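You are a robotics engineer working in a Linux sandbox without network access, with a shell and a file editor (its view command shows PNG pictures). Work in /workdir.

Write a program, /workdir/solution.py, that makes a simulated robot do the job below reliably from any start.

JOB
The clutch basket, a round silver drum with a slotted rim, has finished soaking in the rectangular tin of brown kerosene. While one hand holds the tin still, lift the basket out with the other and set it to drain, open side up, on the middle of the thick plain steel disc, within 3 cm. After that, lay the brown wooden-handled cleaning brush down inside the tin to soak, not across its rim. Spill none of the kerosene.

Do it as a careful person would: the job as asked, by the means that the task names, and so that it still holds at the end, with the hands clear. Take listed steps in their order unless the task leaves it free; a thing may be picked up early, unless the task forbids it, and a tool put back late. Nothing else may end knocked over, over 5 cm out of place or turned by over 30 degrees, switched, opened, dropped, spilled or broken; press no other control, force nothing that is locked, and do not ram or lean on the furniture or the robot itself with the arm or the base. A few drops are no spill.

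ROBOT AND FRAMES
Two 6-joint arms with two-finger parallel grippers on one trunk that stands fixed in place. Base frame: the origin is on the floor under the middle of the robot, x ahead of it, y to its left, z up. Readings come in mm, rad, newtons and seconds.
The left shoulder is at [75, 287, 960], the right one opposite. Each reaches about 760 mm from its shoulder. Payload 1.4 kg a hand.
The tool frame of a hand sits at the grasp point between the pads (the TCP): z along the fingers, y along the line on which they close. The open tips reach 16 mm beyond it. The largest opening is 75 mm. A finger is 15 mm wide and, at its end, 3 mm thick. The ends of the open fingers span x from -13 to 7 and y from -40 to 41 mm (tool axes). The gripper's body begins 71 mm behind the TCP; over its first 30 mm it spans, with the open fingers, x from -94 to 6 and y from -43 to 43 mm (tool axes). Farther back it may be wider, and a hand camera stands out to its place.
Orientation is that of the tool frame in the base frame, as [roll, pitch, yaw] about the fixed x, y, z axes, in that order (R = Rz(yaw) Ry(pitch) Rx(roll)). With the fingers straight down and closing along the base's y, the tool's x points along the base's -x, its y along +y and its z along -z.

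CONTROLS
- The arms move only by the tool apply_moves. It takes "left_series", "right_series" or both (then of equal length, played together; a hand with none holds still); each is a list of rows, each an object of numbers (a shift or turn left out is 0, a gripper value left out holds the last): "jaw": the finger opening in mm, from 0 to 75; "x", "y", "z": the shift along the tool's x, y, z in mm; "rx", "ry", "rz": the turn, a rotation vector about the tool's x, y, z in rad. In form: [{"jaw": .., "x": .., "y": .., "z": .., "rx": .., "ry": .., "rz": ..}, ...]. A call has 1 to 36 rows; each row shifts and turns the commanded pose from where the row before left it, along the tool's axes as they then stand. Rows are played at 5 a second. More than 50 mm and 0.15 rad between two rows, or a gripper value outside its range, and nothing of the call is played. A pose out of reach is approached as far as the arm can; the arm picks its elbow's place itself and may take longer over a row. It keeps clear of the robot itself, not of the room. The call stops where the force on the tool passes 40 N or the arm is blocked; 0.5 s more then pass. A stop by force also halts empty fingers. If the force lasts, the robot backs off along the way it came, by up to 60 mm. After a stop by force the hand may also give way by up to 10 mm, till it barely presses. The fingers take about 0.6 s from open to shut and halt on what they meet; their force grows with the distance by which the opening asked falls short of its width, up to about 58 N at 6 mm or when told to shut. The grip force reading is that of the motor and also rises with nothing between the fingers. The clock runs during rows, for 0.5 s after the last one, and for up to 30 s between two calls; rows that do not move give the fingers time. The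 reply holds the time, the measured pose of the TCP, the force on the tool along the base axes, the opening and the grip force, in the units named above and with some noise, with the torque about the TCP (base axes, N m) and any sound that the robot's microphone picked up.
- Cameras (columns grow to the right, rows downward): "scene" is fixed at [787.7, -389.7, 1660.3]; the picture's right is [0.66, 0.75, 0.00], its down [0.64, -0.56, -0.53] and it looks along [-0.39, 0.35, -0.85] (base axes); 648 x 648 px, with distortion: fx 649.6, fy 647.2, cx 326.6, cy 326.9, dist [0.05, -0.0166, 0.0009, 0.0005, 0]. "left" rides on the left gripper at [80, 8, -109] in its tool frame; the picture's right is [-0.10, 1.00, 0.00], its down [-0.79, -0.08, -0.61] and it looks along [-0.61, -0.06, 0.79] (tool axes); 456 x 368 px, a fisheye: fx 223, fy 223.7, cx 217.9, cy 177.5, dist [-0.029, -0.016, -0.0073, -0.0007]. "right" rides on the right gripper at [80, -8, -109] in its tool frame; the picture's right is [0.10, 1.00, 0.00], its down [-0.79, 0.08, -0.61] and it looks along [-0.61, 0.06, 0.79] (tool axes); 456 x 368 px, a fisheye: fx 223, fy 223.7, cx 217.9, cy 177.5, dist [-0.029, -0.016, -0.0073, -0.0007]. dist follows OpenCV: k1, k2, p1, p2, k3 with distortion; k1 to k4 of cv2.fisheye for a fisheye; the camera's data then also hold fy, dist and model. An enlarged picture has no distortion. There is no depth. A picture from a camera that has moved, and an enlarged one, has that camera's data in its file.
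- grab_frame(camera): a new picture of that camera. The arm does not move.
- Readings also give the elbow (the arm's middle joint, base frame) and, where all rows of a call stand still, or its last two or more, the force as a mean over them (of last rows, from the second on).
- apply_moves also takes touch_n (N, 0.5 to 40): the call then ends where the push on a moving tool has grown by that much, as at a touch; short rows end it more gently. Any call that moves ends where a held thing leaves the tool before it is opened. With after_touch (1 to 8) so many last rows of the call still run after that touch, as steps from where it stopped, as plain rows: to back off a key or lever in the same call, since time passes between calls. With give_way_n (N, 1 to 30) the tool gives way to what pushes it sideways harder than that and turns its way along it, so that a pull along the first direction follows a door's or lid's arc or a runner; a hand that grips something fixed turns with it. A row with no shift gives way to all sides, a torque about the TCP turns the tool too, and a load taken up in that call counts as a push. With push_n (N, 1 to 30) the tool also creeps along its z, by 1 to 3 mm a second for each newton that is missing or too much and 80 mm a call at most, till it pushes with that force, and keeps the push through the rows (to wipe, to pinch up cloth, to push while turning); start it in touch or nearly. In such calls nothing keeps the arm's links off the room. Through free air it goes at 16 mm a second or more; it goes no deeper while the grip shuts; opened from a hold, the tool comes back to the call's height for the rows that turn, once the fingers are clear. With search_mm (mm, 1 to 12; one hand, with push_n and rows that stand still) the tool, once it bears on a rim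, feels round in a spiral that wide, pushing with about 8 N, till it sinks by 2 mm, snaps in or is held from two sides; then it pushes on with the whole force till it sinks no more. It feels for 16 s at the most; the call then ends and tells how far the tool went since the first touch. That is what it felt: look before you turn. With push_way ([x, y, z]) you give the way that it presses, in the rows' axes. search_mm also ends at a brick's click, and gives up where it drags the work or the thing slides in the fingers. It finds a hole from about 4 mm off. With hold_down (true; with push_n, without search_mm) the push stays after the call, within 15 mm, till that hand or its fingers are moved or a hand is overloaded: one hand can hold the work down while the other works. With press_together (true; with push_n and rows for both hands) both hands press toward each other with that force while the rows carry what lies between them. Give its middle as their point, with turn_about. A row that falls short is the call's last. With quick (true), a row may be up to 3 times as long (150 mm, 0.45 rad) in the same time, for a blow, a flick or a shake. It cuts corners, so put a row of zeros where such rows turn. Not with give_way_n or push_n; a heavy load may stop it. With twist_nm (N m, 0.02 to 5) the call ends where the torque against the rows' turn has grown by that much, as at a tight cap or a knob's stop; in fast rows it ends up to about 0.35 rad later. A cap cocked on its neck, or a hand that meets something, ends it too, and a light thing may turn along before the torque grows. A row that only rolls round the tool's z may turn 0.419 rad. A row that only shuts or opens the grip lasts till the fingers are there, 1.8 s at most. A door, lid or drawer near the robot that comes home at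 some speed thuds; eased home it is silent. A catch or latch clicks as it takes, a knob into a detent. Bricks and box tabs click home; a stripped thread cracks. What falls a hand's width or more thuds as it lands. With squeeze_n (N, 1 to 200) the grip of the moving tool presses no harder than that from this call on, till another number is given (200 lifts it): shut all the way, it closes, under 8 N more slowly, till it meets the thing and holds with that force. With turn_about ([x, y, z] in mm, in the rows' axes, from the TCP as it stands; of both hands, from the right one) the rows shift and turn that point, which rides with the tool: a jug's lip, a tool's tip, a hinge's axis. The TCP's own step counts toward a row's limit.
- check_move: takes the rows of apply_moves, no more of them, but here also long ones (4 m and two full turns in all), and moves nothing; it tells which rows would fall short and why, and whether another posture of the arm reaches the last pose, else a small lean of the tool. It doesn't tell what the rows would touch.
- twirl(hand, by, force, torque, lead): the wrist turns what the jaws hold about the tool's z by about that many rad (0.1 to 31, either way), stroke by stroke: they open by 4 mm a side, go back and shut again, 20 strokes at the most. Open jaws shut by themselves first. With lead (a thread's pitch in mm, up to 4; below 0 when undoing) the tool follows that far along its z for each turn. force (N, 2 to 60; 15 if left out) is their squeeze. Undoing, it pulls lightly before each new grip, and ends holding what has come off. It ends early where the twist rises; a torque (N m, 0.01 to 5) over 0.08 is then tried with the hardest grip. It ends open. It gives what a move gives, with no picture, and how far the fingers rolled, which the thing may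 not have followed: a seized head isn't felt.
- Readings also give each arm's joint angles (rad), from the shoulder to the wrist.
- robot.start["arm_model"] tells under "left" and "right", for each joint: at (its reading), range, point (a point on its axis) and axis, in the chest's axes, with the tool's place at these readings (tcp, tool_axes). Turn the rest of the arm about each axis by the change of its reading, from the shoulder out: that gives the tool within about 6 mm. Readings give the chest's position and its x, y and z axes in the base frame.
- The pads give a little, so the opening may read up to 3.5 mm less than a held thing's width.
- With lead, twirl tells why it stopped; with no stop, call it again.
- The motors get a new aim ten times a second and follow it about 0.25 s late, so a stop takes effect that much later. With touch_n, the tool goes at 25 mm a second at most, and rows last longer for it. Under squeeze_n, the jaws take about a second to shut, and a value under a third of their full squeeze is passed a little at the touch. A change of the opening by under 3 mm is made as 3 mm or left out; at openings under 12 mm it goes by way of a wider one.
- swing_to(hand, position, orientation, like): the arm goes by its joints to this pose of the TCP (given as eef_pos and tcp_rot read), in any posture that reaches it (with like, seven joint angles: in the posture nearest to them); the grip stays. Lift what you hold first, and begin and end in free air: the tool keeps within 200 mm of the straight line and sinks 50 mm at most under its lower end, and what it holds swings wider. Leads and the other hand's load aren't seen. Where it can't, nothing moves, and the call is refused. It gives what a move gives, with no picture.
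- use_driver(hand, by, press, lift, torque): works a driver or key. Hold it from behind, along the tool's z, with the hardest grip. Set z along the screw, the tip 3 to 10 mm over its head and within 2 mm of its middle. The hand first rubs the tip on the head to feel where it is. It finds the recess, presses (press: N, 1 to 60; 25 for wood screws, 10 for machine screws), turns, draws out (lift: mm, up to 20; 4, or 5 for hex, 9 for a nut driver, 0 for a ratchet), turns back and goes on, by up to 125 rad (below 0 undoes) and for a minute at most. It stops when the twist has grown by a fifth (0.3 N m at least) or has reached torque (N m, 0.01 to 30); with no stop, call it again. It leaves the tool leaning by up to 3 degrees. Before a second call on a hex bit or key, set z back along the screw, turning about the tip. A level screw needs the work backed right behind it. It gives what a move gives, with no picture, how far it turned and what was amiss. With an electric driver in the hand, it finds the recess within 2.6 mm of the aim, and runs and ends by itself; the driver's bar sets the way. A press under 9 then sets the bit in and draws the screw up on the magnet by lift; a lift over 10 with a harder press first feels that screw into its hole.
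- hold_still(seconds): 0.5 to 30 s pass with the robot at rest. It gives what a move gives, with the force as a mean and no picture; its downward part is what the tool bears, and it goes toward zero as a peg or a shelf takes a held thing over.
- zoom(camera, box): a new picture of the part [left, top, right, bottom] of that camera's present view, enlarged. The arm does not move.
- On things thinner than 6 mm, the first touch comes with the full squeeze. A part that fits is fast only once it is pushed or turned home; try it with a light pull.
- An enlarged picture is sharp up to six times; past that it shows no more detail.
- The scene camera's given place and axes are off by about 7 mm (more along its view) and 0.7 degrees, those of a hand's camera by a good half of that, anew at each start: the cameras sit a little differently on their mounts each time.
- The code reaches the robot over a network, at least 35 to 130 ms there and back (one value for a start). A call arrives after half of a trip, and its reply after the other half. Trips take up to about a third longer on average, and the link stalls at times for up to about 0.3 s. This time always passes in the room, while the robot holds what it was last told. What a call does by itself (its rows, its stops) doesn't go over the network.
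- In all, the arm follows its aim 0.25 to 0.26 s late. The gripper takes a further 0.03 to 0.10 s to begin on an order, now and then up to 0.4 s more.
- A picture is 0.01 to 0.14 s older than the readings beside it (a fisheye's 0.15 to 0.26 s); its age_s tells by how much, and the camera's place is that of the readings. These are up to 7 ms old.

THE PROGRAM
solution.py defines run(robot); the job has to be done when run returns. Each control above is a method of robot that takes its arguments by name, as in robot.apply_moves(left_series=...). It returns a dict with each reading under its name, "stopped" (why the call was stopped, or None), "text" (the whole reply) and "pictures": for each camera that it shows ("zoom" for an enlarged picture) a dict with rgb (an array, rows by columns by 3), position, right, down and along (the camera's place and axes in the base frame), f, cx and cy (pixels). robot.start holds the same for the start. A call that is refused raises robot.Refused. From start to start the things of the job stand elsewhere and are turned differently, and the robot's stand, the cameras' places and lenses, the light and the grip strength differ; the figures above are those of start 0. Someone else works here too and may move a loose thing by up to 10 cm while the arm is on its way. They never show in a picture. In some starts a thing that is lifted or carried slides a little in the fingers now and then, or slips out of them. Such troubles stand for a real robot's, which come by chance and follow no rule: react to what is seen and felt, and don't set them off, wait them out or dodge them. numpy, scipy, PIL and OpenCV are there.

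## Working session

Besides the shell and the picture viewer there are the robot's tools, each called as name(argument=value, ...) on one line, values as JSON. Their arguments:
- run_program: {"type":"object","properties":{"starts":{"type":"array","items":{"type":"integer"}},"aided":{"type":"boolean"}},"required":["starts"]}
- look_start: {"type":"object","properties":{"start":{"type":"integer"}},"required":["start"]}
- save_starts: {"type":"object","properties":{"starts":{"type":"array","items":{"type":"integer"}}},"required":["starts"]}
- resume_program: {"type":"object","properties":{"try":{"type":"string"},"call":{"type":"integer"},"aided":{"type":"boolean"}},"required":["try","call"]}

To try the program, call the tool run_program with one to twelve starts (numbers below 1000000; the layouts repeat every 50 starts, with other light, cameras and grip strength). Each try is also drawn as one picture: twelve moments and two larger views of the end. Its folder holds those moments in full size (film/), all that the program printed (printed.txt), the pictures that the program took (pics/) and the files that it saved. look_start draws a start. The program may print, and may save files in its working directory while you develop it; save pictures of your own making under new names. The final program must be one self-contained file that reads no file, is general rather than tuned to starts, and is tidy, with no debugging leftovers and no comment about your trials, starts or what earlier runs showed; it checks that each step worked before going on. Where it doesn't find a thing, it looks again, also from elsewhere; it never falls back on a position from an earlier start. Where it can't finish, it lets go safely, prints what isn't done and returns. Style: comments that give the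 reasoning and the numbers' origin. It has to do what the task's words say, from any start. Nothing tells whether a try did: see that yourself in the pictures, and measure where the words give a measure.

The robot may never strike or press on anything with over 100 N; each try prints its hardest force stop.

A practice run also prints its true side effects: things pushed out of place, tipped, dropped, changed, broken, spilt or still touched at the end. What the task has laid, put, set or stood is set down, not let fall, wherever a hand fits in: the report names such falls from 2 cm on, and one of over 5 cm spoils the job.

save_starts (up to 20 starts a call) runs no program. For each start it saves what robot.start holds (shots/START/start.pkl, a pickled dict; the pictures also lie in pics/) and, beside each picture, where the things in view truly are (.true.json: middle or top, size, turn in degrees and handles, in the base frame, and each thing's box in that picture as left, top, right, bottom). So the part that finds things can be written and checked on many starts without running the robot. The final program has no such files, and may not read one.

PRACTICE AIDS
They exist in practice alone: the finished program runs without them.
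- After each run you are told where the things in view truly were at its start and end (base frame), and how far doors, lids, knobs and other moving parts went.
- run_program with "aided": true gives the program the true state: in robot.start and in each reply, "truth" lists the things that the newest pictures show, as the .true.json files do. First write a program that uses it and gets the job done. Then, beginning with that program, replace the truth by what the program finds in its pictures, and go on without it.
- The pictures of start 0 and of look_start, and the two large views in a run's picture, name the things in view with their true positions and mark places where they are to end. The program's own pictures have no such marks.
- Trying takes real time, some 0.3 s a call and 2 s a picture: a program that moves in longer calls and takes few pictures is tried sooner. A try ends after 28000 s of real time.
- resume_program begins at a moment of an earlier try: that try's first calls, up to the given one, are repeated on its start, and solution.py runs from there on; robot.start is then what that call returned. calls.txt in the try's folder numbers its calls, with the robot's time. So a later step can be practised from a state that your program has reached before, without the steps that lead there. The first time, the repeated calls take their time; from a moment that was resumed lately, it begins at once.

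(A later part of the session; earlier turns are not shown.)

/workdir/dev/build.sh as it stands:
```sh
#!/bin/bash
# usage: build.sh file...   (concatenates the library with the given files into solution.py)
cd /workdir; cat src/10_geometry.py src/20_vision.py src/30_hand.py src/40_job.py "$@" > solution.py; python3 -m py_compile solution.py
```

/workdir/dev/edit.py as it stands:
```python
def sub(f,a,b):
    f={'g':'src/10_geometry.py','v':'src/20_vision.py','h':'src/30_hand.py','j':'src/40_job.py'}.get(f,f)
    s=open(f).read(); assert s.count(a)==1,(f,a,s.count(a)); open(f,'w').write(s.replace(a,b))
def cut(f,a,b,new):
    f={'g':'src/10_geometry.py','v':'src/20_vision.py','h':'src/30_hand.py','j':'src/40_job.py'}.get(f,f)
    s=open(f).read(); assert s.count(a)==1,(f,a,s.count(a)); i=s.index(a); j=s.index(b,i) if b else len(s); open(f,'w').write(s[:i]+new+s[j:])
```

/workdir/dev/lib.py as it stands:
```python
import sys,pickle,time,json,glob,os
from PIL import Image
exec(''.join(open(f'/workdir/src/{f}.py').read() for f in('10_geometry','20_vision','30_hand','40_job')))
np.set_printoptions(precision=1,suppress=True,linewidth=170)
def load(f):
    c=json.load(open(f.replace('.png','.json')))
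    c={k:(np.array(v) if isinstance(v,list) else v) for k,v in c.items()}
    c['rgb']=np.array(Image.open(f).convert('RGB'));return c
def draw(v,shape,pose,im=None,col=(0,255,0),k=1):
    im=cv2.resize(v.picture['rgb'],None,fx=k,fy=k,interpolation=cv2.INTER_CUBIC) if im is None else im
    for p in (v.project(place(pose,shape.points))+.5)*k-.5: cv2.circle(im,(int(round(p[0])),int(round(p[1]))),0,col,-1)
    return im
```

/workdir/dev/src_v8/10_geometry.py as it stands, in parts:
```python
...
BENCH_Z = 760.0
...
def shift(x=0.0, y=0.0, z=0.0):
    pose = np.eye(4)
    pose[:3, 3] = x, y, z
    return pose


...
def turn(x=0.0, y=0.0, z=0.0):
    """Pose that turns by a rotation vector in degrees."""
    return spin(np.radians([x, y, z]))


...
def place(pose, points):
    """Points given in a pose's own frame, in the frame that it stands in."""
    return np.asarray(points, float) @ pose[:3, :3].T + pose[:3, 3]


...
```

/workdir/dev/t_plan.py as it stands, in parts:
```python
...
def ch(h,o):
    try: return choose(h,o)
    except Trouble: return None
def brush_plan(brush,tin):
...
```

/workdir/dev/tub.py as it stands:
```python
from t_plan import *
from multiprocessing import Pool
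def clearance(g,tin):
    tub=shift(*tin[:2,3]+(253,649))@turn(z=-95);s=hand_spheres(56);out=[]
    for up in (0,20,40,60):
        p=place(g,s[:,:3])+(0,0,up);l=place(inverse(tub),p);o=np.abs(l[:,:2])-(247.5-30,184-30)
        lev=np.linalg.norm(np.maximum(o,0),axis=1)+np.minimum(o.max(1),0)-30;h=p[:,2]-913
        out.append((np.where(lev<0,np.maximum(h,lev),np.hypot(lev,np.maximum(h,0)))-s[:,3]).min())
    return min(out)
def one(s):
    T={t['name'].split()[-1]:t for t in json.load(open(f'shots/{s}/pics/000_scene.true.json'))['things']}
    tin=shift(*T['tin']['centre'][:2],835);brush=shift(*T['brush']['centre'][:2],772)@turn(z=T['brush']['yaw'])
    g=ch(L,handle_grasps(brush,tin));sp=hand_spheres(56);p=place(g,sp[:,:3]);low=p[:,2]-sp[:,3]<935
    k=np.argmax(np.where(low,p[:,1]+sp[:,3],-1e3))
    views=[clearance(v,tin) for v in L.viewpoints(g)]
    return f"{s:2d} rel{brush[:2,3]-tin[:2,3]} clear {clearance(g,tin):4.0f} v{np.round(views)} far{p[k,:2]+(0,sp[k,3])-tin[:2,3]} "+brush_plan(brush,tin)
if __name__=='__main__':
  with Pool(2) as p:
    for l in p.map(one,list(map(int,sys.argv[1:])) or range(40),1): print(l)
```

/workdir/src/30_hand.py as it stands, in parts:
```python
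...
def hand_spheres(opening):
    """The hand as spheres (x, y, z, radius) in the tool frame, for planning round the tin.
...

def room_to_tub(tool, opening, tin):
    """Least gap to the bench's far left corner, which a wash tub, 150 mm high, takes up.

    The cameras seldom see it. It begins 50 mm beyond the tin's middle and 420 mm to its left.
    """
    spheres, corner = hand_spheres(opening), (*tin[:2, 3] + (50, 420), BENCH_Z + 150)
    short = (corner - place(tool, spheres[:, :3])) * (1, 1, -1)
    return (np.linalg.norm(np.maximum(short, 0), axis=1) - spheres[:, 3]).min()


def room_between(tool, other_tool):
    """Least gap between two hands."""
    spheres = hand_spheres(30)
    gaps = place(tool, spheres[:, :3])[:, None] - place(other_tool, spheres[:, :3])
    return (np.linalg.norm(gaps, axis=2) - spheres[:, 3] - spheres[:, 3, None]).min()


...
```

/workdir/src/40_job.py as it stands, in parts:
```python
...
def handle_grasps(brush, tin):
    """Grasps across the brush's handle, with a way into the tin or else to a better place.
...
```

```bash
cd /workdir && grep -v -e lowered runs/030_start102/log.txt | cut -c1-165 | sed -n '8,200p'
```

```text
 26.1 left grip 3.5
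 27.3 right plan [596.  -37.2 799.7] az-15 t41
 31.1 #6 spot tin right m0.67 [609.5  20.3 835. ] y2 p-0 r0 hand [-5.9  2.6  5.6  5.8 -3.8  0.2] T[610.0, 20.0, 797.0] y-90.0 s0
 31.1 #7 spot basket right m0.71 [611.2  21.  807. ] y1 p-0 r0 hand [ 0.   0.  -1.2 -0.1  0.  -0.2] T[610.0, 20.0, 785.0] y-90.0 s0
 40.3 #8 spot tin right m0.60 [612.5  18.4 835. ] y1 p-0 r0 hand [-0.  -0.   0.9  0.2  0.5 -0.2] T[610.0, 20.0, 797.0] y-90.0 s0
 40.3 #9 spot basket right m0.62 [611.4  18.8 807. ] y1 p-0 r0 hand [-0.   0.1 -1.2 -0.   0.   0. ] T[610.0, 20.0, 785.0] y-90.0 s0
 50.2 right touch -4.7 [ 2.8  2.1 -4.7  0.4 -0.6 -0. ]
 52.6 right grip 5.2
 56.7 right MISS [598.6 -41.4 804.7] az-14 t48 [-4.2 -2.2 -5.5 -0.7  1.2  0.3] [-0.2 -1.5 -0.9  0.   0.5 -0.2]
 68.6 right plan [ 595.3 -382.2  816.8] az-14 t48
 73.7   ! play the right hand stopped short: stopped in row 8 (right hand): the held thing left the tool; the commanded pose is now the measured one
 73.7   ! move the right hand stopped short: stopped in row 8 (right hand): the held thing left the tool; the commanded pose is now the measured one
 75.9 right release [ 618.  -199.1  947.7] az-15 t56
 77.8 right anchor [ 0.  -0.3 -0.5  0.1  0.   0. ] [ -1.6  -0.7 -12.8  -0.4   1.2   0. ]
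 77.8 #10 spot basket right m0.20 [ 614.1 -139.4  817.3] y1 p-15 r-0 hand [ 0.  -0.   0.1  0.  -0.  -0. ] T[601.0, -9.0, 785.0] y-74.0 s0
 82.0 #11 spot basket right m0.25 [ 630.1 -133.8  965.4] y-1 p-5 r8 hand [-0.2 -5.1  0.6 -3.1 -1.9 -1.7] T[601.0, -9.0, 785.0] y-74.0 s0
 88.9 #12 spot basket right m0.24 [ 627.4 -137.7  964.3] y-2 p-8 r5 hand [ 2.  -2.2  1.1 -0.6 -1.4 -0.9] T[601.0, -9.0, 785.0] y-74.0 s0
 88.9 #13 spot basket scene m0.75 [603.   -7.2 807. ] y-15 p-0 r0 hand [0. 0. 3. 0. 0. 0.] T[601.0, -9.0, 785.0] y-74.0 s0
100.0 left release [553.4 117.5 822.5] az2 t37
102.8 left anchor [ 0.  -0.2 -0.2  0.1  0.   0. ] [-1.3 -0.1 -9.4  0.3  0.8 -0. ]
102.8 #14 spot tin left m0.78 [606.   21.4 835. ] y1 p-0 r0 hand [ 0.4 -0.2 -1.7 -0.2  0.1  0.1] T[610.0, 20.0, 797.0] y-90.0 s0
104.9 left plan [602.5  53.4 800.3] az0 t32
107.4 #15 spot tin left m0.79 [604.3  18.6 835. ] y1 p-0 r0 hand [-0.   0.   0.9  0.4  0.2 -0.1] T[610.0, 20.0, 797.0] y-90.0 s0
107.4 #16 spot basket left m0.74 [596.7  -9.6 807. ] y-13 p-0 r0 hand [-0.1  0.1 -0.5  0.  -0.  -0. ] T[601.0, -9.0, 785.0] y-74.0 s0
110.9 #17 spot tin left m0.65 [605.6  19.1 835. ] y1 p-0 r0 hand [-0.1 -0.  -1.4 -0.5 -0.  -0.1] T[610.0, 20.0, 797.0] y-90.0 s0
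110.9 #18 spot basket left m0.60 [597.1  -9.1 807. ] y-13 p-0 r0 hand [-0.  -0.  -0.7 -0.  -0.  -0.1] T[601.0, -9.0, 785.0] y-74.0 s0
119.6 left touch -7.9 [ 4.5 -1.4 -7.9 -0.3 -0.9 -0.1]
122.1 left grip 5.9
127.6 left release [601.3  80.4 797.4] az2 t28
130.9 #19 spot tin left m0.75 [602.4  17.  835. ] y-0 p-0 r0 hand [ 0.   0.1  1.2 -0.   0.2 -0. ] T[607.0, 20.0, 797.0] y-91.0 s0
130.9 #20 spot basket left m0.78 [597.4  22.9 807. ] y-17 p-0 r0 hand [ 0.   0.  -1.   0.2 -0.2  0.1] T[601.0, 25.0, 785.0] y-78.0 s0
133.2 left plan [553.1 121.3 825. ] az-0 t37
135.7 #21 spot tin left m0.77 [602.2  20.7 835. ] y0 p-0 r0 hand [ 0.  -0.2  2.3 -0.4 -0.3 -0.2] T[607.0, 20.0, 797.0] y-91.0 s0
138.8 #22 spot tin left m0.73 [602.9  20.8 835. ] y0 p-0 r0 hand [-0.  -0.   0.6  0.3  0.1  0. ] T[607.0, 20.0, 797.0] y-91.0 s0
146.5 left grip 3.5
147.5 right plan [595.2 -37.7 799.4] az-2 t44
151.5 #23 spot tin right m0.68 [605.3  19.9 835. ] y2 p-0 r0 hand [-1.8  0.7  5.2 -0.7  0.2  0.5] T[607.0, 20.0, 797.0] y-91.0 s0
151.5 #24 spot basket right m0.67 [599.5  25.4 807. ] y-16 p-0 r0 hand [-0.1 -0.2 -1.2  0.  -0.  -0.1] T[601.0, 25.0, 785.0] y-78.0 s0
158.5 #25 spot tin right m0.63 [606.8  17.6 835. ] y1 p-0 r0 hand [-0.1  0.1  0.9  0.3  0.4  0.1] T[607.0, 20.0, 797.0] y-91.0 s0
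158.5 #26 spot basket right m0.64 [599.5  23.3 807. ] y-16 p-0 r0 hand [ 0.   0.1 -1.6  0.1 -0.5  0. ] T[601.0, 25.0, 785.0] y-78.0 s0
166.8 right touch -3.9 [ 3.8  2.3 -3.9  0.5 -1.1 -0.1]
169.5 right grip 5.2
173.4 right MISS [602.  -38.7 806. ] az-1 t48 [-5.  -3.4 -4.8 -1.   1.2  0.5] [-0.3 -1.6 -1.  -0.4  0.6 -0.2]
186.3 right plan [ 609.  -383.9  818.1] az-1 t48
193.6 #27 held basket m0.14 [ 605.6 -323.7  905.6] y-16 p0 r-1 slid [-0.5  0.2 -3.3 -0.6  0.1  0. ] open 5.2 T[612.0, -330.0, 889.0] y-81.0 s2
193.6 #28 spot disc right m0.88 [ 605.9 -319.2  786. ] y-1 p-0 r0 hand [-0.2 -0.4  4.7  0.6  0.6  0.1] T[612.0, -326.0, 773.0] y150.0 s0
203.3 right touch 4.6 [ 2.8 -0.6  4.6  0.1 -1.  -0.1]
206.4 right release [ 600.5 -380.3  818.4] az-2 t48
208.0 right MISS [ 600.5 -380.3  858.4] az-2 t48 [-3.2  0.7 -5.9 -0.1  0.6  0. ] [-0.1 -0.2 -0.3  0.4 -0.2 -0.1]
209.4 #29 spot basket right m0.59 [ 601.  -319.4  829. ] y-19 p-0 r0 hand [-0.2  0.   0.9 -0.2 -0.   0. ] T[608.0, -326.0, 808.0] y-82.0 s0
209.4 #30 spot disc right m0.00 [ 596.  -329.4  786. ] y-1 p-0 r0 hand [0. 0. 0. 0. 0. 0.] T[612.0, -326.0, 773.0] y150.0 s0
215.4 left release [553.1 123.8 822.8] az1 t37
218.0 left anchor [ 0.  -0.1 -0.4  0.2  0.   0. ] [-1.5  1.4 -9.5  0.4  0.8 -0. ]
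218.0 #31 spot tin left m0.78 [602.7  21.3 835. ] y0 p-0 r0 hand [ 0.3 -0.2 -2.5  0.  -0.1  0.2] T[607.0, 20.0, 797.0] y-91.0 s0
219.8 left plan [539.5 276.  776.7] az55 t19
223.2 #32 spot brush left m0.72 [512.1 233.8 772.5] y-124 p-1 r0 hand [ 0.3  0.6 -2.2  0.5 -0.3 -0.1] T[512.0, 241.0, 767.0] y-125.0 s1
223.2 left plan [528.9 258.8 776.5] az-94 t37
232.4 #33 spot brush left m0.61 [520.6 266.7 772.5] y-124 p-1 r0 hand [-0.1  0.3  5.5 -0.2  0.2  0.1] T[512.0, 241.0, 767.0] y-125.0 s1
234.7 #34 spot brush left m0.75 [520.  261.1 772.5] y-125 p-1 r0 hand [0.1 0.3 2.4 0.1 0.3 0.1] T[512.0, 241.0, 767.0] y-125.0 s1
234.7 left plan [542.8 294.1 776.7] az55 t19
243.3 #35 spot brush left m0.72 [511.7 233.6 772.5] y-124 p-1 r0 hand [ 0.2  0.2 -6.1  0.   0.1 -0. ] T[512.0, 241.0, 767.0] y-125.0 s1
245.3 #36 spot brush left m0.77 [511.4 232.1 772.5] y-124 p-1 r0 hand [ 0.   0.1 -3.2  0.1 -0.1 -0. ] T[512.0, 241.0, 767.0] y-125.0 s1
249.9 #37 spot brush left m0.68 [511.7 232.6 772.5] y-124 p-1 r0 hand [-0. -0.  2. -0. -0. -0.] T[512.0, 241.0, 767.0] y-125.0 s1
257.2 left touch -9.4 [-0.1 -0.7 -9.4  0.  -0.1 -0. ]
259.8 left grip 20.3
262.0   ! play the left hand stopped short: stopped in row 6 (left hand): the held thing left the tool; the commanded pose is now the measured one
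262.0   ! move the left hand stopped short: stopped in row 6 (left hand): the held thing left the tool; the commanded pose is now the measured one
264.2 left release [528.5 265.2 853. ] az56 t18
266.6 left anchor [0. 0. 0. 0. 0. 0.] [-0.2  0.9  0.4  0.   0.   0.1]
266.6 #38 spot brush left m0.70 [512.  249.1 772.5] y-125 p-1 r0 hand [-0.   0.1 -1.2  0.1 -0.1  0.1] T[511.0, 254.0, 767.0] y-126.0 s1
268.4 left plan [535.2 281.8 776.7] az55 t19
270.0 #39 spot brush left m0.76 [511.4 246.7 772.5] y-125 p-1 r0 hand [ 0.  -0.  -1.3  0.1 -0.2 -0. ] T[511.0, 254.0, 767.0] y-126.0 s1
273.7 #40 spot brush left m0.65 [511.  245.8 772.5] y-125 p-1 r0 hand [ 0.   0.1  2.4 -0.2  0.1  0. ] T[511.0, 254.0, 767.0] y-126.0 s1
281.1 left touch -9.1 [-0.3  0.8 -9.1  0.2 -0.  -0. ]
283.9 left grip 20.3
287.4 #41 held brush m0.67 [509.1 246.8 903.9] y-125 p0 r0 slid [-3.2  0.6 -0.9  0.8 -0.6  0.8] open 20.3 T[509.0, 257.0, 900.0] y-125.0 s1
287.4 left plan [469.6 320.1 769.9] az109 t19
303.0 left touch -3.0 [ 0.6 -0.4 -3.   0.   0.  -0.1]
305.3 left release [469.8 320.2 767.8] az109 t19
308.9 #42 spot brush left m0.66 [479.6 283.5 772.5] y-70 p-1 r0 hand [ 0.1 -0.2 -1.2  0.1  0.1 -0. ] T[468.0, 292.0, 767.0] y-70.0 s1
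310.4 left plan [469.3 311.8 776.5] az-70 t37
319.3 #43 spot brush left m0.55 [469.3 325.7 772.5] y-70 p-1 r0 hand [ 0.   0.2  0.9  0.  -0.1 -0. ] T[468.0, 292.0, 767.0] y-70.0 s1
321.5 #44 spot brush left m0.66 [467.9 327.2 772.5] y-70 p-1 r0 hand [ 0.1 -0.1  1.4 -0.2 -0.1  0. ] T[468.0, 292.0, 767.0] y-70.0 s1
325.1 #45 spot brush left m0.66 [470.8 323.  772.5] y-69 p-1 r0 hand [-0.2  0.3  1.5 -0.2 -0.  -0. ] T[468.0, 292.0, 767.0] y-70.0 s1
337.2 left touch -7.8 [-1.8 -1.5 -7.8 -0.5  0.4  0.2]
339.9 left grip 19.9
342.4   ! play the left hand stopped short: stopped in row 8 (left hand): the held thing left the tool; the commanded pose is now the measured one
342.4   ! move the left hand stopped short: stopped in row 8 (left hand): the held thing left the tool; the commanded pose is now the measured one
344.5 left release [458.9 351.5 884.3] az-69 t37
346.5 left anchor [ 0.  -0.2 -0.2  0.   0.   0. ] [-1.7 -0.8 -7.3 -0.3  1.  -0. ]
346.5 #46 spot brush left m0.64 [467.5 334.6 772.5] y-69 p-1 r0 hand [ 0.1 -0.7  1.6 -0.6 -0.1 -0.1] T[464.0, 311.0, 767.0] y-69.0 s1
348.3 left plan [456.6 362.7 776.5] az-69 t37
350.2 #47 spot brush left m0.73 [469.2 331.8 772.5] y-69 p-1 r0 hand [ 0.3 -0.7  1.7 -0.8 -0.4  0. ] T[464.0, 311.0, 767.0] y-69.0 s1
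353.7 #48 spot brush left m0.74 [470.2 330.3 772.5] y-69 p-1 r0 hand [-0.1  0.1 -1.9 -0.3 -0.2  0. ] T[464.0, 311.0, 767.0] y-69.0 s1
363.7 left touch -5.8 [ 2.1  0.7 -5.8  0.3 -0.8 -0.1]
366.2 left grip 20.3
368.8 #49 held brush m0.35 [470.2 331.3 896.8] y-70 p1 r-1 slid [ 3.4  2.  -0.6  1.5  0.6 -1.2] open 20.3 T[464.0, 310.0, 893.0] y-71.0 s1
368.8 left plan [550.7  78.5 854.2] az-54 t28
372.6 #50 held brush m0.32 [570.5  58.9 903.4] y-55 p12 r0 slid [ 0.5  0.3 -2.2  1.5  1.   0.3] open 19.9 T[568.0, 48.0, 894.0] y-54.0 s12
372.6 #51 spot tin left m0.54 [609.8  30.4 835. ] y-1 p-0 r0 hand [ 0.1 -0.  -3.   1.3 -0.7 -0.1] T[607.0, 20.0, 797.0] y-91.0 s0
372.6 #52 spot tin left m0.56 [605.5  25.1 835. ] y-1 p-0 r0 hand [-4.3 -5.9 -4.3  1.2 -1.1  0.1] T[607.0, 20.0, 797.0] y-91.0 s0
393.2 left release [572.3  71.1 806.2] az-55 t30
396.2 #53 spot tin left m0.69 [611.3  33.8 835. ] y-1 p-0 r0 hand [-0.1 -0.2 -0.2  0.4  0.2 -0.1] T[607.0, 20.0, 797.0] y-91.0 s0
396.2 #54 spot brush left m0.56 [591.5  57.9 790. ] y-56 p-6 r-0 hand [-0.2  0.4 -3.   0.1  0.1  0. ] T[592.0, 38.0, 780.0] y-57.0 s7
402.7 cpu 74
```

```bash
cd /workdir && cat > /tmp/e.py <<'EOF'
from edit import *
cut('h','def room_to_tub(','def room_between(','''def room_to_tub(tool, opening, tin):
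    """Least gap to the bench's far left corner, which a wash tub, 150 mm high, takes up.

    The cameras seldom see it. It begins 50 mm beyond the tin's middle and 420 mm to its left,
    with a corner rounded by 40 mm.
    """
    spheres, rounding = hand_spheres(opening), 40
    corner = np.r_[tin[:2, 3] + (50, 420) + rounding, BENCH_Z + 150 - rounding]
    short = (corner - place(tool, spheres[:, :3])) * (1, 1, -1)
    return (np.linalg.norm(np.maximum(short, 0), axis=1) - spheres[:, 3]).min() - rounding


''')
EOF
PYTHONPATH=dev python3 /tmp/e.py; python3 dev/tub.py 13 18 39 | cut -c1-190
cat > dev/x.py <<'EOF'
from t_plan import *
from tub import clearance
for dx,dy,yaw in ((-11,392,-106),(-17,389,-102),(-5,395,-104),(-25,385,-98),(0,400,-100),(10,380,-120),(20,380,-150),(30,340,-170)):
    tin=shift(560,70,835);brush=shift(560+dx,70+dy,772)@turn(z=yaw);g=ch(L,handle_grasps(brush,tin))
    print(dx,dy,yaw,f'room {room_to_tub(g,56,tin):.0f} true {clearance(g,tin):.0f}',brush_plan(brush,tin))
EOF
python3 dev/x.py
```

```text
13 rel[-17. 389.] clear   21 v[67. 34.] far[-49.8 441.3] [y-102 s-20 k0 az78 t41] [y-70 s-30 k0 az-70 t26] tin az-55 t16 room20 el1.09 1.9s
18 rel[-63. 390.] clear   47 v[100.  47.] far[-47.1 583.7] [y-106 s-50 k15 az-91 t26] tin az-55 t16 room9 el0.79 1.5s
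39 rel[ 33. 305.] clear   38 v[90. 39.] far[ 80.1 377.3] [y-161 s-30 k0 az19 t26] [y-70 s-30 k0 az-70 t31] tin az-55 t21 room18 el1.08 0.9s
-11 392 -106 room 24 true 14 [y-106 s-20 k0 az74 t41] [y-70 s-30 k0 az-70 t26] tin az-55 t16 room20 el1.09 1.3s
-17 389 -102 room 30 true 21 [y-102 s-20 k0 az78 t41] [y-70 s-30 k0 az-70 t26] tin az-55 t16 room20 el1.09 1.8s
-5 395 -104 room 18 true 8 [y-104 s-20 k0 az76 t41] [y-70 s-30 k0 az-70 t26] tin az-55 t16 room20 el1.09 1.3s
-25 385 -98 room 32 true 29 [y-98 s-20 k30 az-68 t26] tin az-55 t16 room23 el1.01 1.1s
0 400 -100 room 9 true 2 [y-100 s-20 k0 az80 t41] [y-70 s-30 k0 az-70 t26] tin az-55 t16 room20 el1.09 1.4s
10 380 -120 room 29 true 19 [y-120 s-20 k0 az60 t41] [y-70 s-30 k0 az-70 t26] tin az-55 t16 room20 el1.09 0.7s
20 380 -150 room 21 true 12 [y-150 s-20 k0 az30 t41] [y-70 s-30 k0 az-70 t26] tin az-55 t16 room20 el1.09 0.7s
30 340 -170 room 33 true 25 [y-170 s-20 k0 az10 t41] [y-70 s-30 k0 az-70 t26] tin az-55 t16 room20 el1.09 0.7s
```

```bash
cd /workdir && dev/build.sh dev/wrap.py && awk 'length>100' src/*.py
```

```text
(no output)
```

run_program(starts=[213,263,107,114,115,119,121,124,126,129,131,138], aided=true)

```text
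start 213: the program ran to its end; ended at 255 s after 152 calls; force stops 0; side effects: none; picture: runs/031_start213/film.png
truly, at the start (base frame, mm): clutch basket middle [560.0, 70.0, 785.0], turned -90.0 degrees; kerosene wash tin middle [560.0, 70.0, 797.0], turned -90.0 degrees; steel anvil disc middle [615.0, -253.0, 773.0], turned 103.0 degrees; cleaning brush middle [543.0, 459.0, 767.0], turned -102.0 degrees; gear shift shaft middle [739.0, -92.0, 766.0], turned -90.0 degrees
truly, at the end (base frame, mm): clutch basket middle [610.0, -250.0, 808.0], turned -92.0 degrees; kerosene wash tin middle [560.0, 69.0, 797.0], turned -90.0 degrees; steel anvil disc middle [615.0, -253.0, 773.0], turned 103.0 degrees; cleaning brush middle [544.0, 87.0, 780.0], turned -56.0 degrees
truly, parts that move: main bearing ring turns from 0 (shut) to 360 (open) degrees: 0 at the start, 0 to 0 on the way, 0 at the end; connecting rod turns from 0 (shut) to 360 (open) degrees: 0 at the start, 0 to 0 on the way, 0 at the end
Trying again: the brush is not where it was seen
Trying again: the left hand stopped short: stopped in row 4 (left hand): the held thing left the tool; the commanded pose is now the measured one
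Done: the basket drains on the disc and the brush soaks in the tin.

start 263: the program ran to its end; ended at 265 s after 189 calls; force stops 0; side effects: none; picture: runs/031_start263/film.png
truly, at the start (base frame, mm): clutch basket middle [560.0, 70.0, 785.0], turned -90.0 degrees; kerosene wash tin middle [560.0, 70.0, 797.0], turned -90.0 degrees; steel anvil disc middle [615.0, -253.0, 773.0], turned 103.0 degrees; cleaning brush middle [543.0, 458.0, 767.0], turned -102.0 degrees
truly, at the end (base frame, mm): clutch basket middle [611.0, -252.0, 808.0], turned -90.0 degrees; kerosene wash tin middle [560.0, 70.0, 797.0], turned -90.0 degrees; steel anvil disc middle [615.0, -253.0, 773.0], turned 103.0 degrees; cleaning brush middle [542.0, 89.0, 780.0], turned -58.0 degrees
truly, parts that move: main bearing ring turns from 0 (shut) to 360 (open) degrees: 0 at the start, 0 to 0 on the way, 0 at the end; connecting rod turns from 0 (shut) to 360 (open) degrees: 0 at the start, 0 to 0 on the way, 0 at the end
Trying again: the left hand does not reach that far
Done: the basket drains on the disc and the brush soaks in the tin.

start 107: the program ran to its end; ended at 190 s after 122 calls; force stops 0; side effects: none; picture: runs/031_start107/film.png
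truly, at the start (base frame, mm): clutch basket middle [510.0, 20.0, 785.0], turned -90.0 degrees; kerosene wash tin middle [510.0, 20.0, 797.0], turned -90.0 degrees; steel anvil disc middle [484.0, -268.0, 773.0], turned 126.0 degrees; cleaning brush middle [453.0, 389.0, 767.0], turned -71.0 degrees
truly, at the end (base frame, mm): clutch basket middle [481.0, -272.0, 808.0], turned -90.0 degrees; kerosene wash tin middle [510.0, 20.0, 797.0], turned -90.0 degrees; steel anvil disc middle [484.0, -268.0, 773.0], turned 126.0 degrees; cleaning brush middle [494.0, 38.0, 780.0], turned -58.0 degrees
truly, parts that move: connecting rod turns from 0 (shut) to 360 (open) degrees: 0 at the start, 0 to 0 on the way, 0 at the end; main bearing ring turns from 0 (shut) to 360 (open) degrees: 0 at the start, 0 to 0 on the way, 0 at the end; lower bearing ring turns from 0 (shut) to 360 (open) degrees: 0 at the start, 0 to 0 on the way, 0 at the end
Trying again: the right hand stopped short: stopped in row 3 (right hand): the held thing left the tool; the commanded pose is now the measured one
Done: the basket drains on the disc and the brush soaks in the tin.

start 114: the program ran to its end; ended at 212 s after 137 calls; force stops 0; side effects: none; picture: runs/031_start114/film.png
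truly, at the start (base frame, mm): clutch basket middle [560.0, 20.0, 785.0], turned -90.0 degrees; kerosene wash tin middle [560.0, 20.0, 797.0], turned -90.0 degrees; steel anvil disc middle [522.0, -307.0, 773.0], turned 167.0 degrees; cleaning brush middle [601.0, 248.0, 767.0], turned 129.0 degrees
truly, at the end (base frame, mm): clutch basket middle [528.0, -308.0, 808.0], turned -92.0 degrees; kerosene wash tin middle [561.0, 22.0, 797.0], turned -90.0 degrees; steel anvil disc middle [522.0, -307.0, 773.0], turned 167.0 degrees; cleaning brush middle [543.0, 39.0, 780.0], turned -55.0 degrees
truly, parts that move: connecting rod turns from 0 (shut) to 360 (open) degrees: 0 at the start, 0 to 0 on the way, 0 at the end; lower bearing ring turns from 0 (shut) to 360 (open) degrees: 0 at the start, 0 to 0 on the way, 0 at the end; main bearing ring turns from 0 (shut) to 360 (open) degrees: 0 at the start, 0 to 0 on the way, 0 at the end
Done: the basket drains on the disc and the brush soaks in the tin.

start 115: the program ran to its end; ended at 154 s after 100 calls; force stops 0; side effects: none; picture: runs/031_start115/film.png
truly, at the start (base frame, mm): clutch basket middle [610.0, -30.0, 785.0], turned -90.0 degrees; kerosene wash tin middle [610.0, -30.0, 797.0], turned -90.0 degrees; steel anvil disc middle [569.0, -323.0, 773.0], turned 49.0 degrees; cleaning brush middle [524.0, 265.0, 767.0], turned -22.0 degrees
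truly, at the end (base frame, mm): clutch basket middle [570.0, -325.0, 808.0], turned -91.0 degrees; kerosene wash tin middle [611.0, -31.0, 797.0], turned -90.0 degrees; steel anvil disc middle [569.0, -323.0, 773.0], turned 49.0 degrees; cleaning brush middle [597.0, -12.0, 780.0], turned -57.0 degrees
truly, parts that move: connecting rod turns from 0 (shut) to 360 (open) degrees: 0 at the start, 0 to 0 on the way, 0 at the end
Done: the basket drains on the disc and the brush soaks in the tin.

start 119: the program ran to its end; ended at 561 s after 404 calls; force stops 0; side effects: none; picture: runs/031_start119/film.png
truly, at the start (base frame, mm): clutch basket middle [610.0, 20.0, 785.0], turned -90.0 degrees; kerosene wash tin middle [610.0, 20.0, 797.0], turned -90.0 degrees; steel anvil disc middle [624.0, -266.0, 773.0], turned 157.0 degrees; cleaning brush middle [514.0, 238.0, 767.0], turned -42.0 degrees
truly, at the end (base frame, mm): clutch basket middle [623.0, -262.0, 808.0], turned -102.0 degrees; kerosene wash tin middle [612.0, 16.0, 797.0], turned -91.0 degrees; steel anvil disc middle [624.0, -266.0, 773.0], turned 157.0 degrees; cleaning brush middle [596.0, 35.0, 780.0], turned -59.0 degrees
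truly, parts that move: connecting rod turns from 0 (shut) to 360 (open) degrees: 0 at the start, 0 to 0 on the way, 0 at the end; main bearing ring turns from 0 (shut) to 360 (open) degrees: 0 at the start, 0 to 0 on the way, 0 at the end; lower bearing ring turns from 0 (shut) to 360 (open) degrees: 0 at the start, 0 to 0 on the way, 0 at the end
Trying again: the right hand stopped short: stopped in row 4 (right hand): the held thing left the tool; the commanded pose is now the measured one
Trying again: the right hand stopped short: stopped in row 4 (right hand): the held thing left the tool; the commanded pose is now the measured one
Trying again: the right hand stopped short: stopped in row 4 (right hand): the held thing left the tool; the commanded pose is now the measured one
Trying again: the right hand stopped short: stopped in row 8 (right hand): the held thing left the tool; the commanded pose is now the measured one
Trying again: the right hand stopped short: stopped in row 3 (right hand): the held thing left the tool; the commanded pose is now the measured one
Trying again: the right hand stopped short: stopped in row 4 (right hand): the held thing left the tool; the commanded pose is now the measured one
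Done: the basket drains on the disc and the brush soaks in the tin.

start 121: the program ran to its end; ended at 479 s after 237 calls; force stops 0; side effects: spilled 182 ml or g; something was spilt; picture: runs/031_start121/film.png
truly, at the start (base frame, mm): clutch basket middle [510.0, 20.0, 785.0], turned -90.0 degrees; kerosene wash tin middle [510.0, 20.0, 797.0], turned -90.0 degrees; steel anvil disc middle [379.0, -242.0, 773.0], turned 27.0 degrees; cleaning brush middle [378.0, 260.0, 767.0], turned -98.0 degrees
truly, at the end (base frame, mm): clutch basket middle [379.0, -242.0, 808.0], turned -96.0 degrees; kerosene wash tin middle [514.0, 6.0, 797.0], turned -91.0 degrees; steel anvil disc middle [379.0, -242.0, 773.0], turned 27.0 degrees; cleaning brush middle [499.0, 25.0, 777.0], turned -57.0 degrees
truly, parts that move: connecting rod turns from 0 (shut) to 360 (open) degrees: 0 at the start, 0 to 0 on the way, 0 at the end; main bearing ring turns from 0 (shut) to 360 (open) degrees: 0 at the start, 0 to 0 on the way, 0 at the end; lower bearing ring turns from 0 (shut) to 360 (open) degrees: 0 at the start, 0 to 0 on the way, 0 at the end
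Trying again: the right hand stopped short: stopped in row 4 (right hand): the held thing left the tool; the commanded pose is now the measured one
Trying again: the left hand stopped short: out of reach
Trying again: the left hand stopped short: out of reach
Trying again: the left hand stopped short: out of reach
Trying again: the left hand stopped short: out of reach
Trying again: the left hand stopped short: out of reach
Trying again: the left hand stopped short: out of reach
Trying again: the left hand stopped short: out of reach
Trying again: the left hand stopped short: out of reach
Trying again: the basket is not where it was seen
Trying again: the basket is not where it was seen
Done: the basket drains on the disc and the brush soaks in the tin.

start 124: the program ran to its end; ended at 153 s after 103 calls; force stops 0; side effects: none; picture: runs/031_start124/film.png
truly, at the start (base frame, mm): clutch basket middle [510.0, 70.0, 785.0], turned -90.0 degrees; kerosene wash tin middle [510.0, 70.0, 797.0], turned -90.0 degrees; steel anvil disc middle [567.0, -153.0, 773.0], turned -134.0 degrees; cleaning brush middle [431.0, 424.0, 767.0], turned -106.0 degrees
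truly, at the end (base frame, mm): clutch basket middle [570.0, -157.0, 808.0], turned -100.0 degrees; kerosene wash tin middle [510.0, 70.0, 797.0], turned -90.0 degrees; steel anvil disc middle [567.0, -153.0, 773.0], turned -134.0 degrees; cleaning brush middle [495.0, 87.0, 780.0], turned -56.0 degrees
truly, parts that move: connecting rod turns from 0 (shut) to 360 (open) degrees: 0 at the start, 0 to 0 on the way, 0 at the end; lower bearing ring turns from 0 (shut) to 360 (open) degrees: 0 at the start, 0 to 0 on the way, 0 at the end; main bearing ring turns from 0 (shut) to 360 (open) degrees: 0 at the start, 0 to 0 on the way, 0 at the end
Done: the basket drains on the disc and the brush soaks in the tin.

start 126: the program ran to its end; ended at 153 s after 102 calls; force stops 0; side effects: none; picture: runs/031_start126/film.png
truly, at the start (base frame, mm): clutch basket middle [560.0, 20.0, 785.0], turned -90.0 degrees; kerosene wash tin middle [560.0, 20.0, 797.0], turned -90.0 degrees; steel anvil disc middle [431.0, -190.0, 773.0], turned -56.0 degrees; cleaning brush middle [450.0, 267.0, 767.0], turned -110.0 degrees
truly, at the end (base frame, mm): clutch basket middle [429.0, -193.0, 808.0], turned -92.0 degrees; kerosene wash tin middle [560.0, 20.0, 797.0], turned -90.0 degrees; steel anvil disc middle [431.0, -190.0, 773.0], turned -56.0 degrees; cleaning brush middle [545.0, 38.0, 780.0], turned -57.0 degrees
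truly, parts that move: connecting rod turns from 0 (shut) to 360 (open) degrees: 0 at the start, 0 to 0 on the way, 0 at the end
Done: the basket drains on the disc and the brush soaks in the tin.

start 129: the program ran to its end; ended at 155 s after 99 calls; force stops 0; side effects: none; picture: runs/031_start129/film.png
truly, at the start (base frame, mm): clutch basket middle [560.0, 20.0, 785.0], turned -90.0 degrees; kerosene wash tin middle [560.0, 20.0, 797.0], turned -90.0 degrees; steel anvil disc middle [453.0, -236.0, 773.0], turned -24.0 degrees; cleaning brush middle [397.0, 188.0, 767.0], turned 92.0 degrees
truly, at the end (base frame, mm): clutch basket middle [456.0, -234.0, 808.0], turned -90.0 degrees; kerosene wash tin middle [560.0, 19.0, 797.0], turned -90.0 degrees; steel anvil disc middle [453.0, -236.0, 773.0], turned -24.0 degrees; cleaning brush middle [547.0, 38.0, 780.0], turned -57.0 degrees
truly, parts that move: connecting rod turns from 0 (shut) to 360 (open) degrees: 0 at the start, 0 to 0 on the way, 0 at the end
Done: the basket drains on the disc and the brush soaks in the tin.

start 131: the program ran to its end; ended at 213 s after 145 calls; force stops 0; side effects: none; picture: runs/031_start131/film.png
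truly, at the start (base frame, mm): clutch basket middle [510.0, -30.0, 785.0], turned -90.0 degrees; kerosene wash tin middle [510.0, -30.0, 797.0], turned -90.0 degrees; steel anvil disc middle [531.0, -349.0, 773.0], turned 134.0 degrees; cleaning brush middle [563.0, 196.0, 767.0], turned 141.0 degrees
truly, at the end (base frame, mm): clutch basket middle [526.0, -351.0, 808.0], turned -91.0 degrees; kerosene wash tin middle [510.0, -30.0, 797.0], turned -90.0 degrees; steel anvil disc middle [531.0, -349.0, 773.0], turned 134.0 degrees; cleaning brush middle [492.0, -11.0, 780.0], turned -56.0 degrees
truly, parts that move: main bearing ring turns from 0 (shut) to 360 (open) degrees: 0 at the start, 0 to 0 on the way, 0 at the end; connecting rod turns from 0 (shut) to 360 (open) degrees: 0 at the start, 0 to 0 on the way, 0 at the end; lower bearing ring turns from 0 (shut) to 360 (open) degrees: 0 at the start, 0 to 0 on the way, 0 at the end
Done: the basket drains on the disc and the brush soaks in the tin.

start 138: the program ran to its end; ended at 206 s after 145 calls; force stops 0; side effects: none; picture: runs/031_start138/film.png
truly, at the start (base frame, mm): clutch basket middle [560.0, 70.0, 785.0], turned -90.0 degrees; kerosene wash tin middle [560.0, 70.0, 797.0], turned -90.0 degrees; steel anvil disc middle [584.0, -270.0, 773.0], turned 55.0 degrees; cleaning brush middle [498.0, 357.0, 767.0], turned 43.0 degrees
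truly, at the end (base frame, mm): clutch basket middle [583.0, -266.0, 808.0], turned -91.0 degrees; kerosene wash tin middle [561.0, 69.0, 797.0], turned -90.0 degrees; steel anvil disc middle [584.0, -270.0, 773.0], turned 55.0 degrees; cleaning brush middle [544.0, 88.0, 780.0], turned -56.0 degrees
truly, parts that move: main bearing ring turns from 0 (shut) to 360 (open) degrees: 0 at the start, 0 to 0 on the way, 0 at the end; connecting rod turns from 0 (shut) to 360 (open) degrees: 0 at the start, 0 to 0 on the way, 0 at the end; lower bearing ring turns from 0 (shut) to 360 (open) degrees: 0 at the start, 0 to 0 on the way, 0 at the end
Trying again: the right hand stopped short: stopped in row 4 (right hand): the held thing left the tool; the commanded pose is now the measured one
Trying again: the left hand stopped short: stopped in row 6 (left hand): the held thing left the tool; the commanded pose is now the measured one
Done: the basket drains on the disc and the brush soaks in the tin.
```

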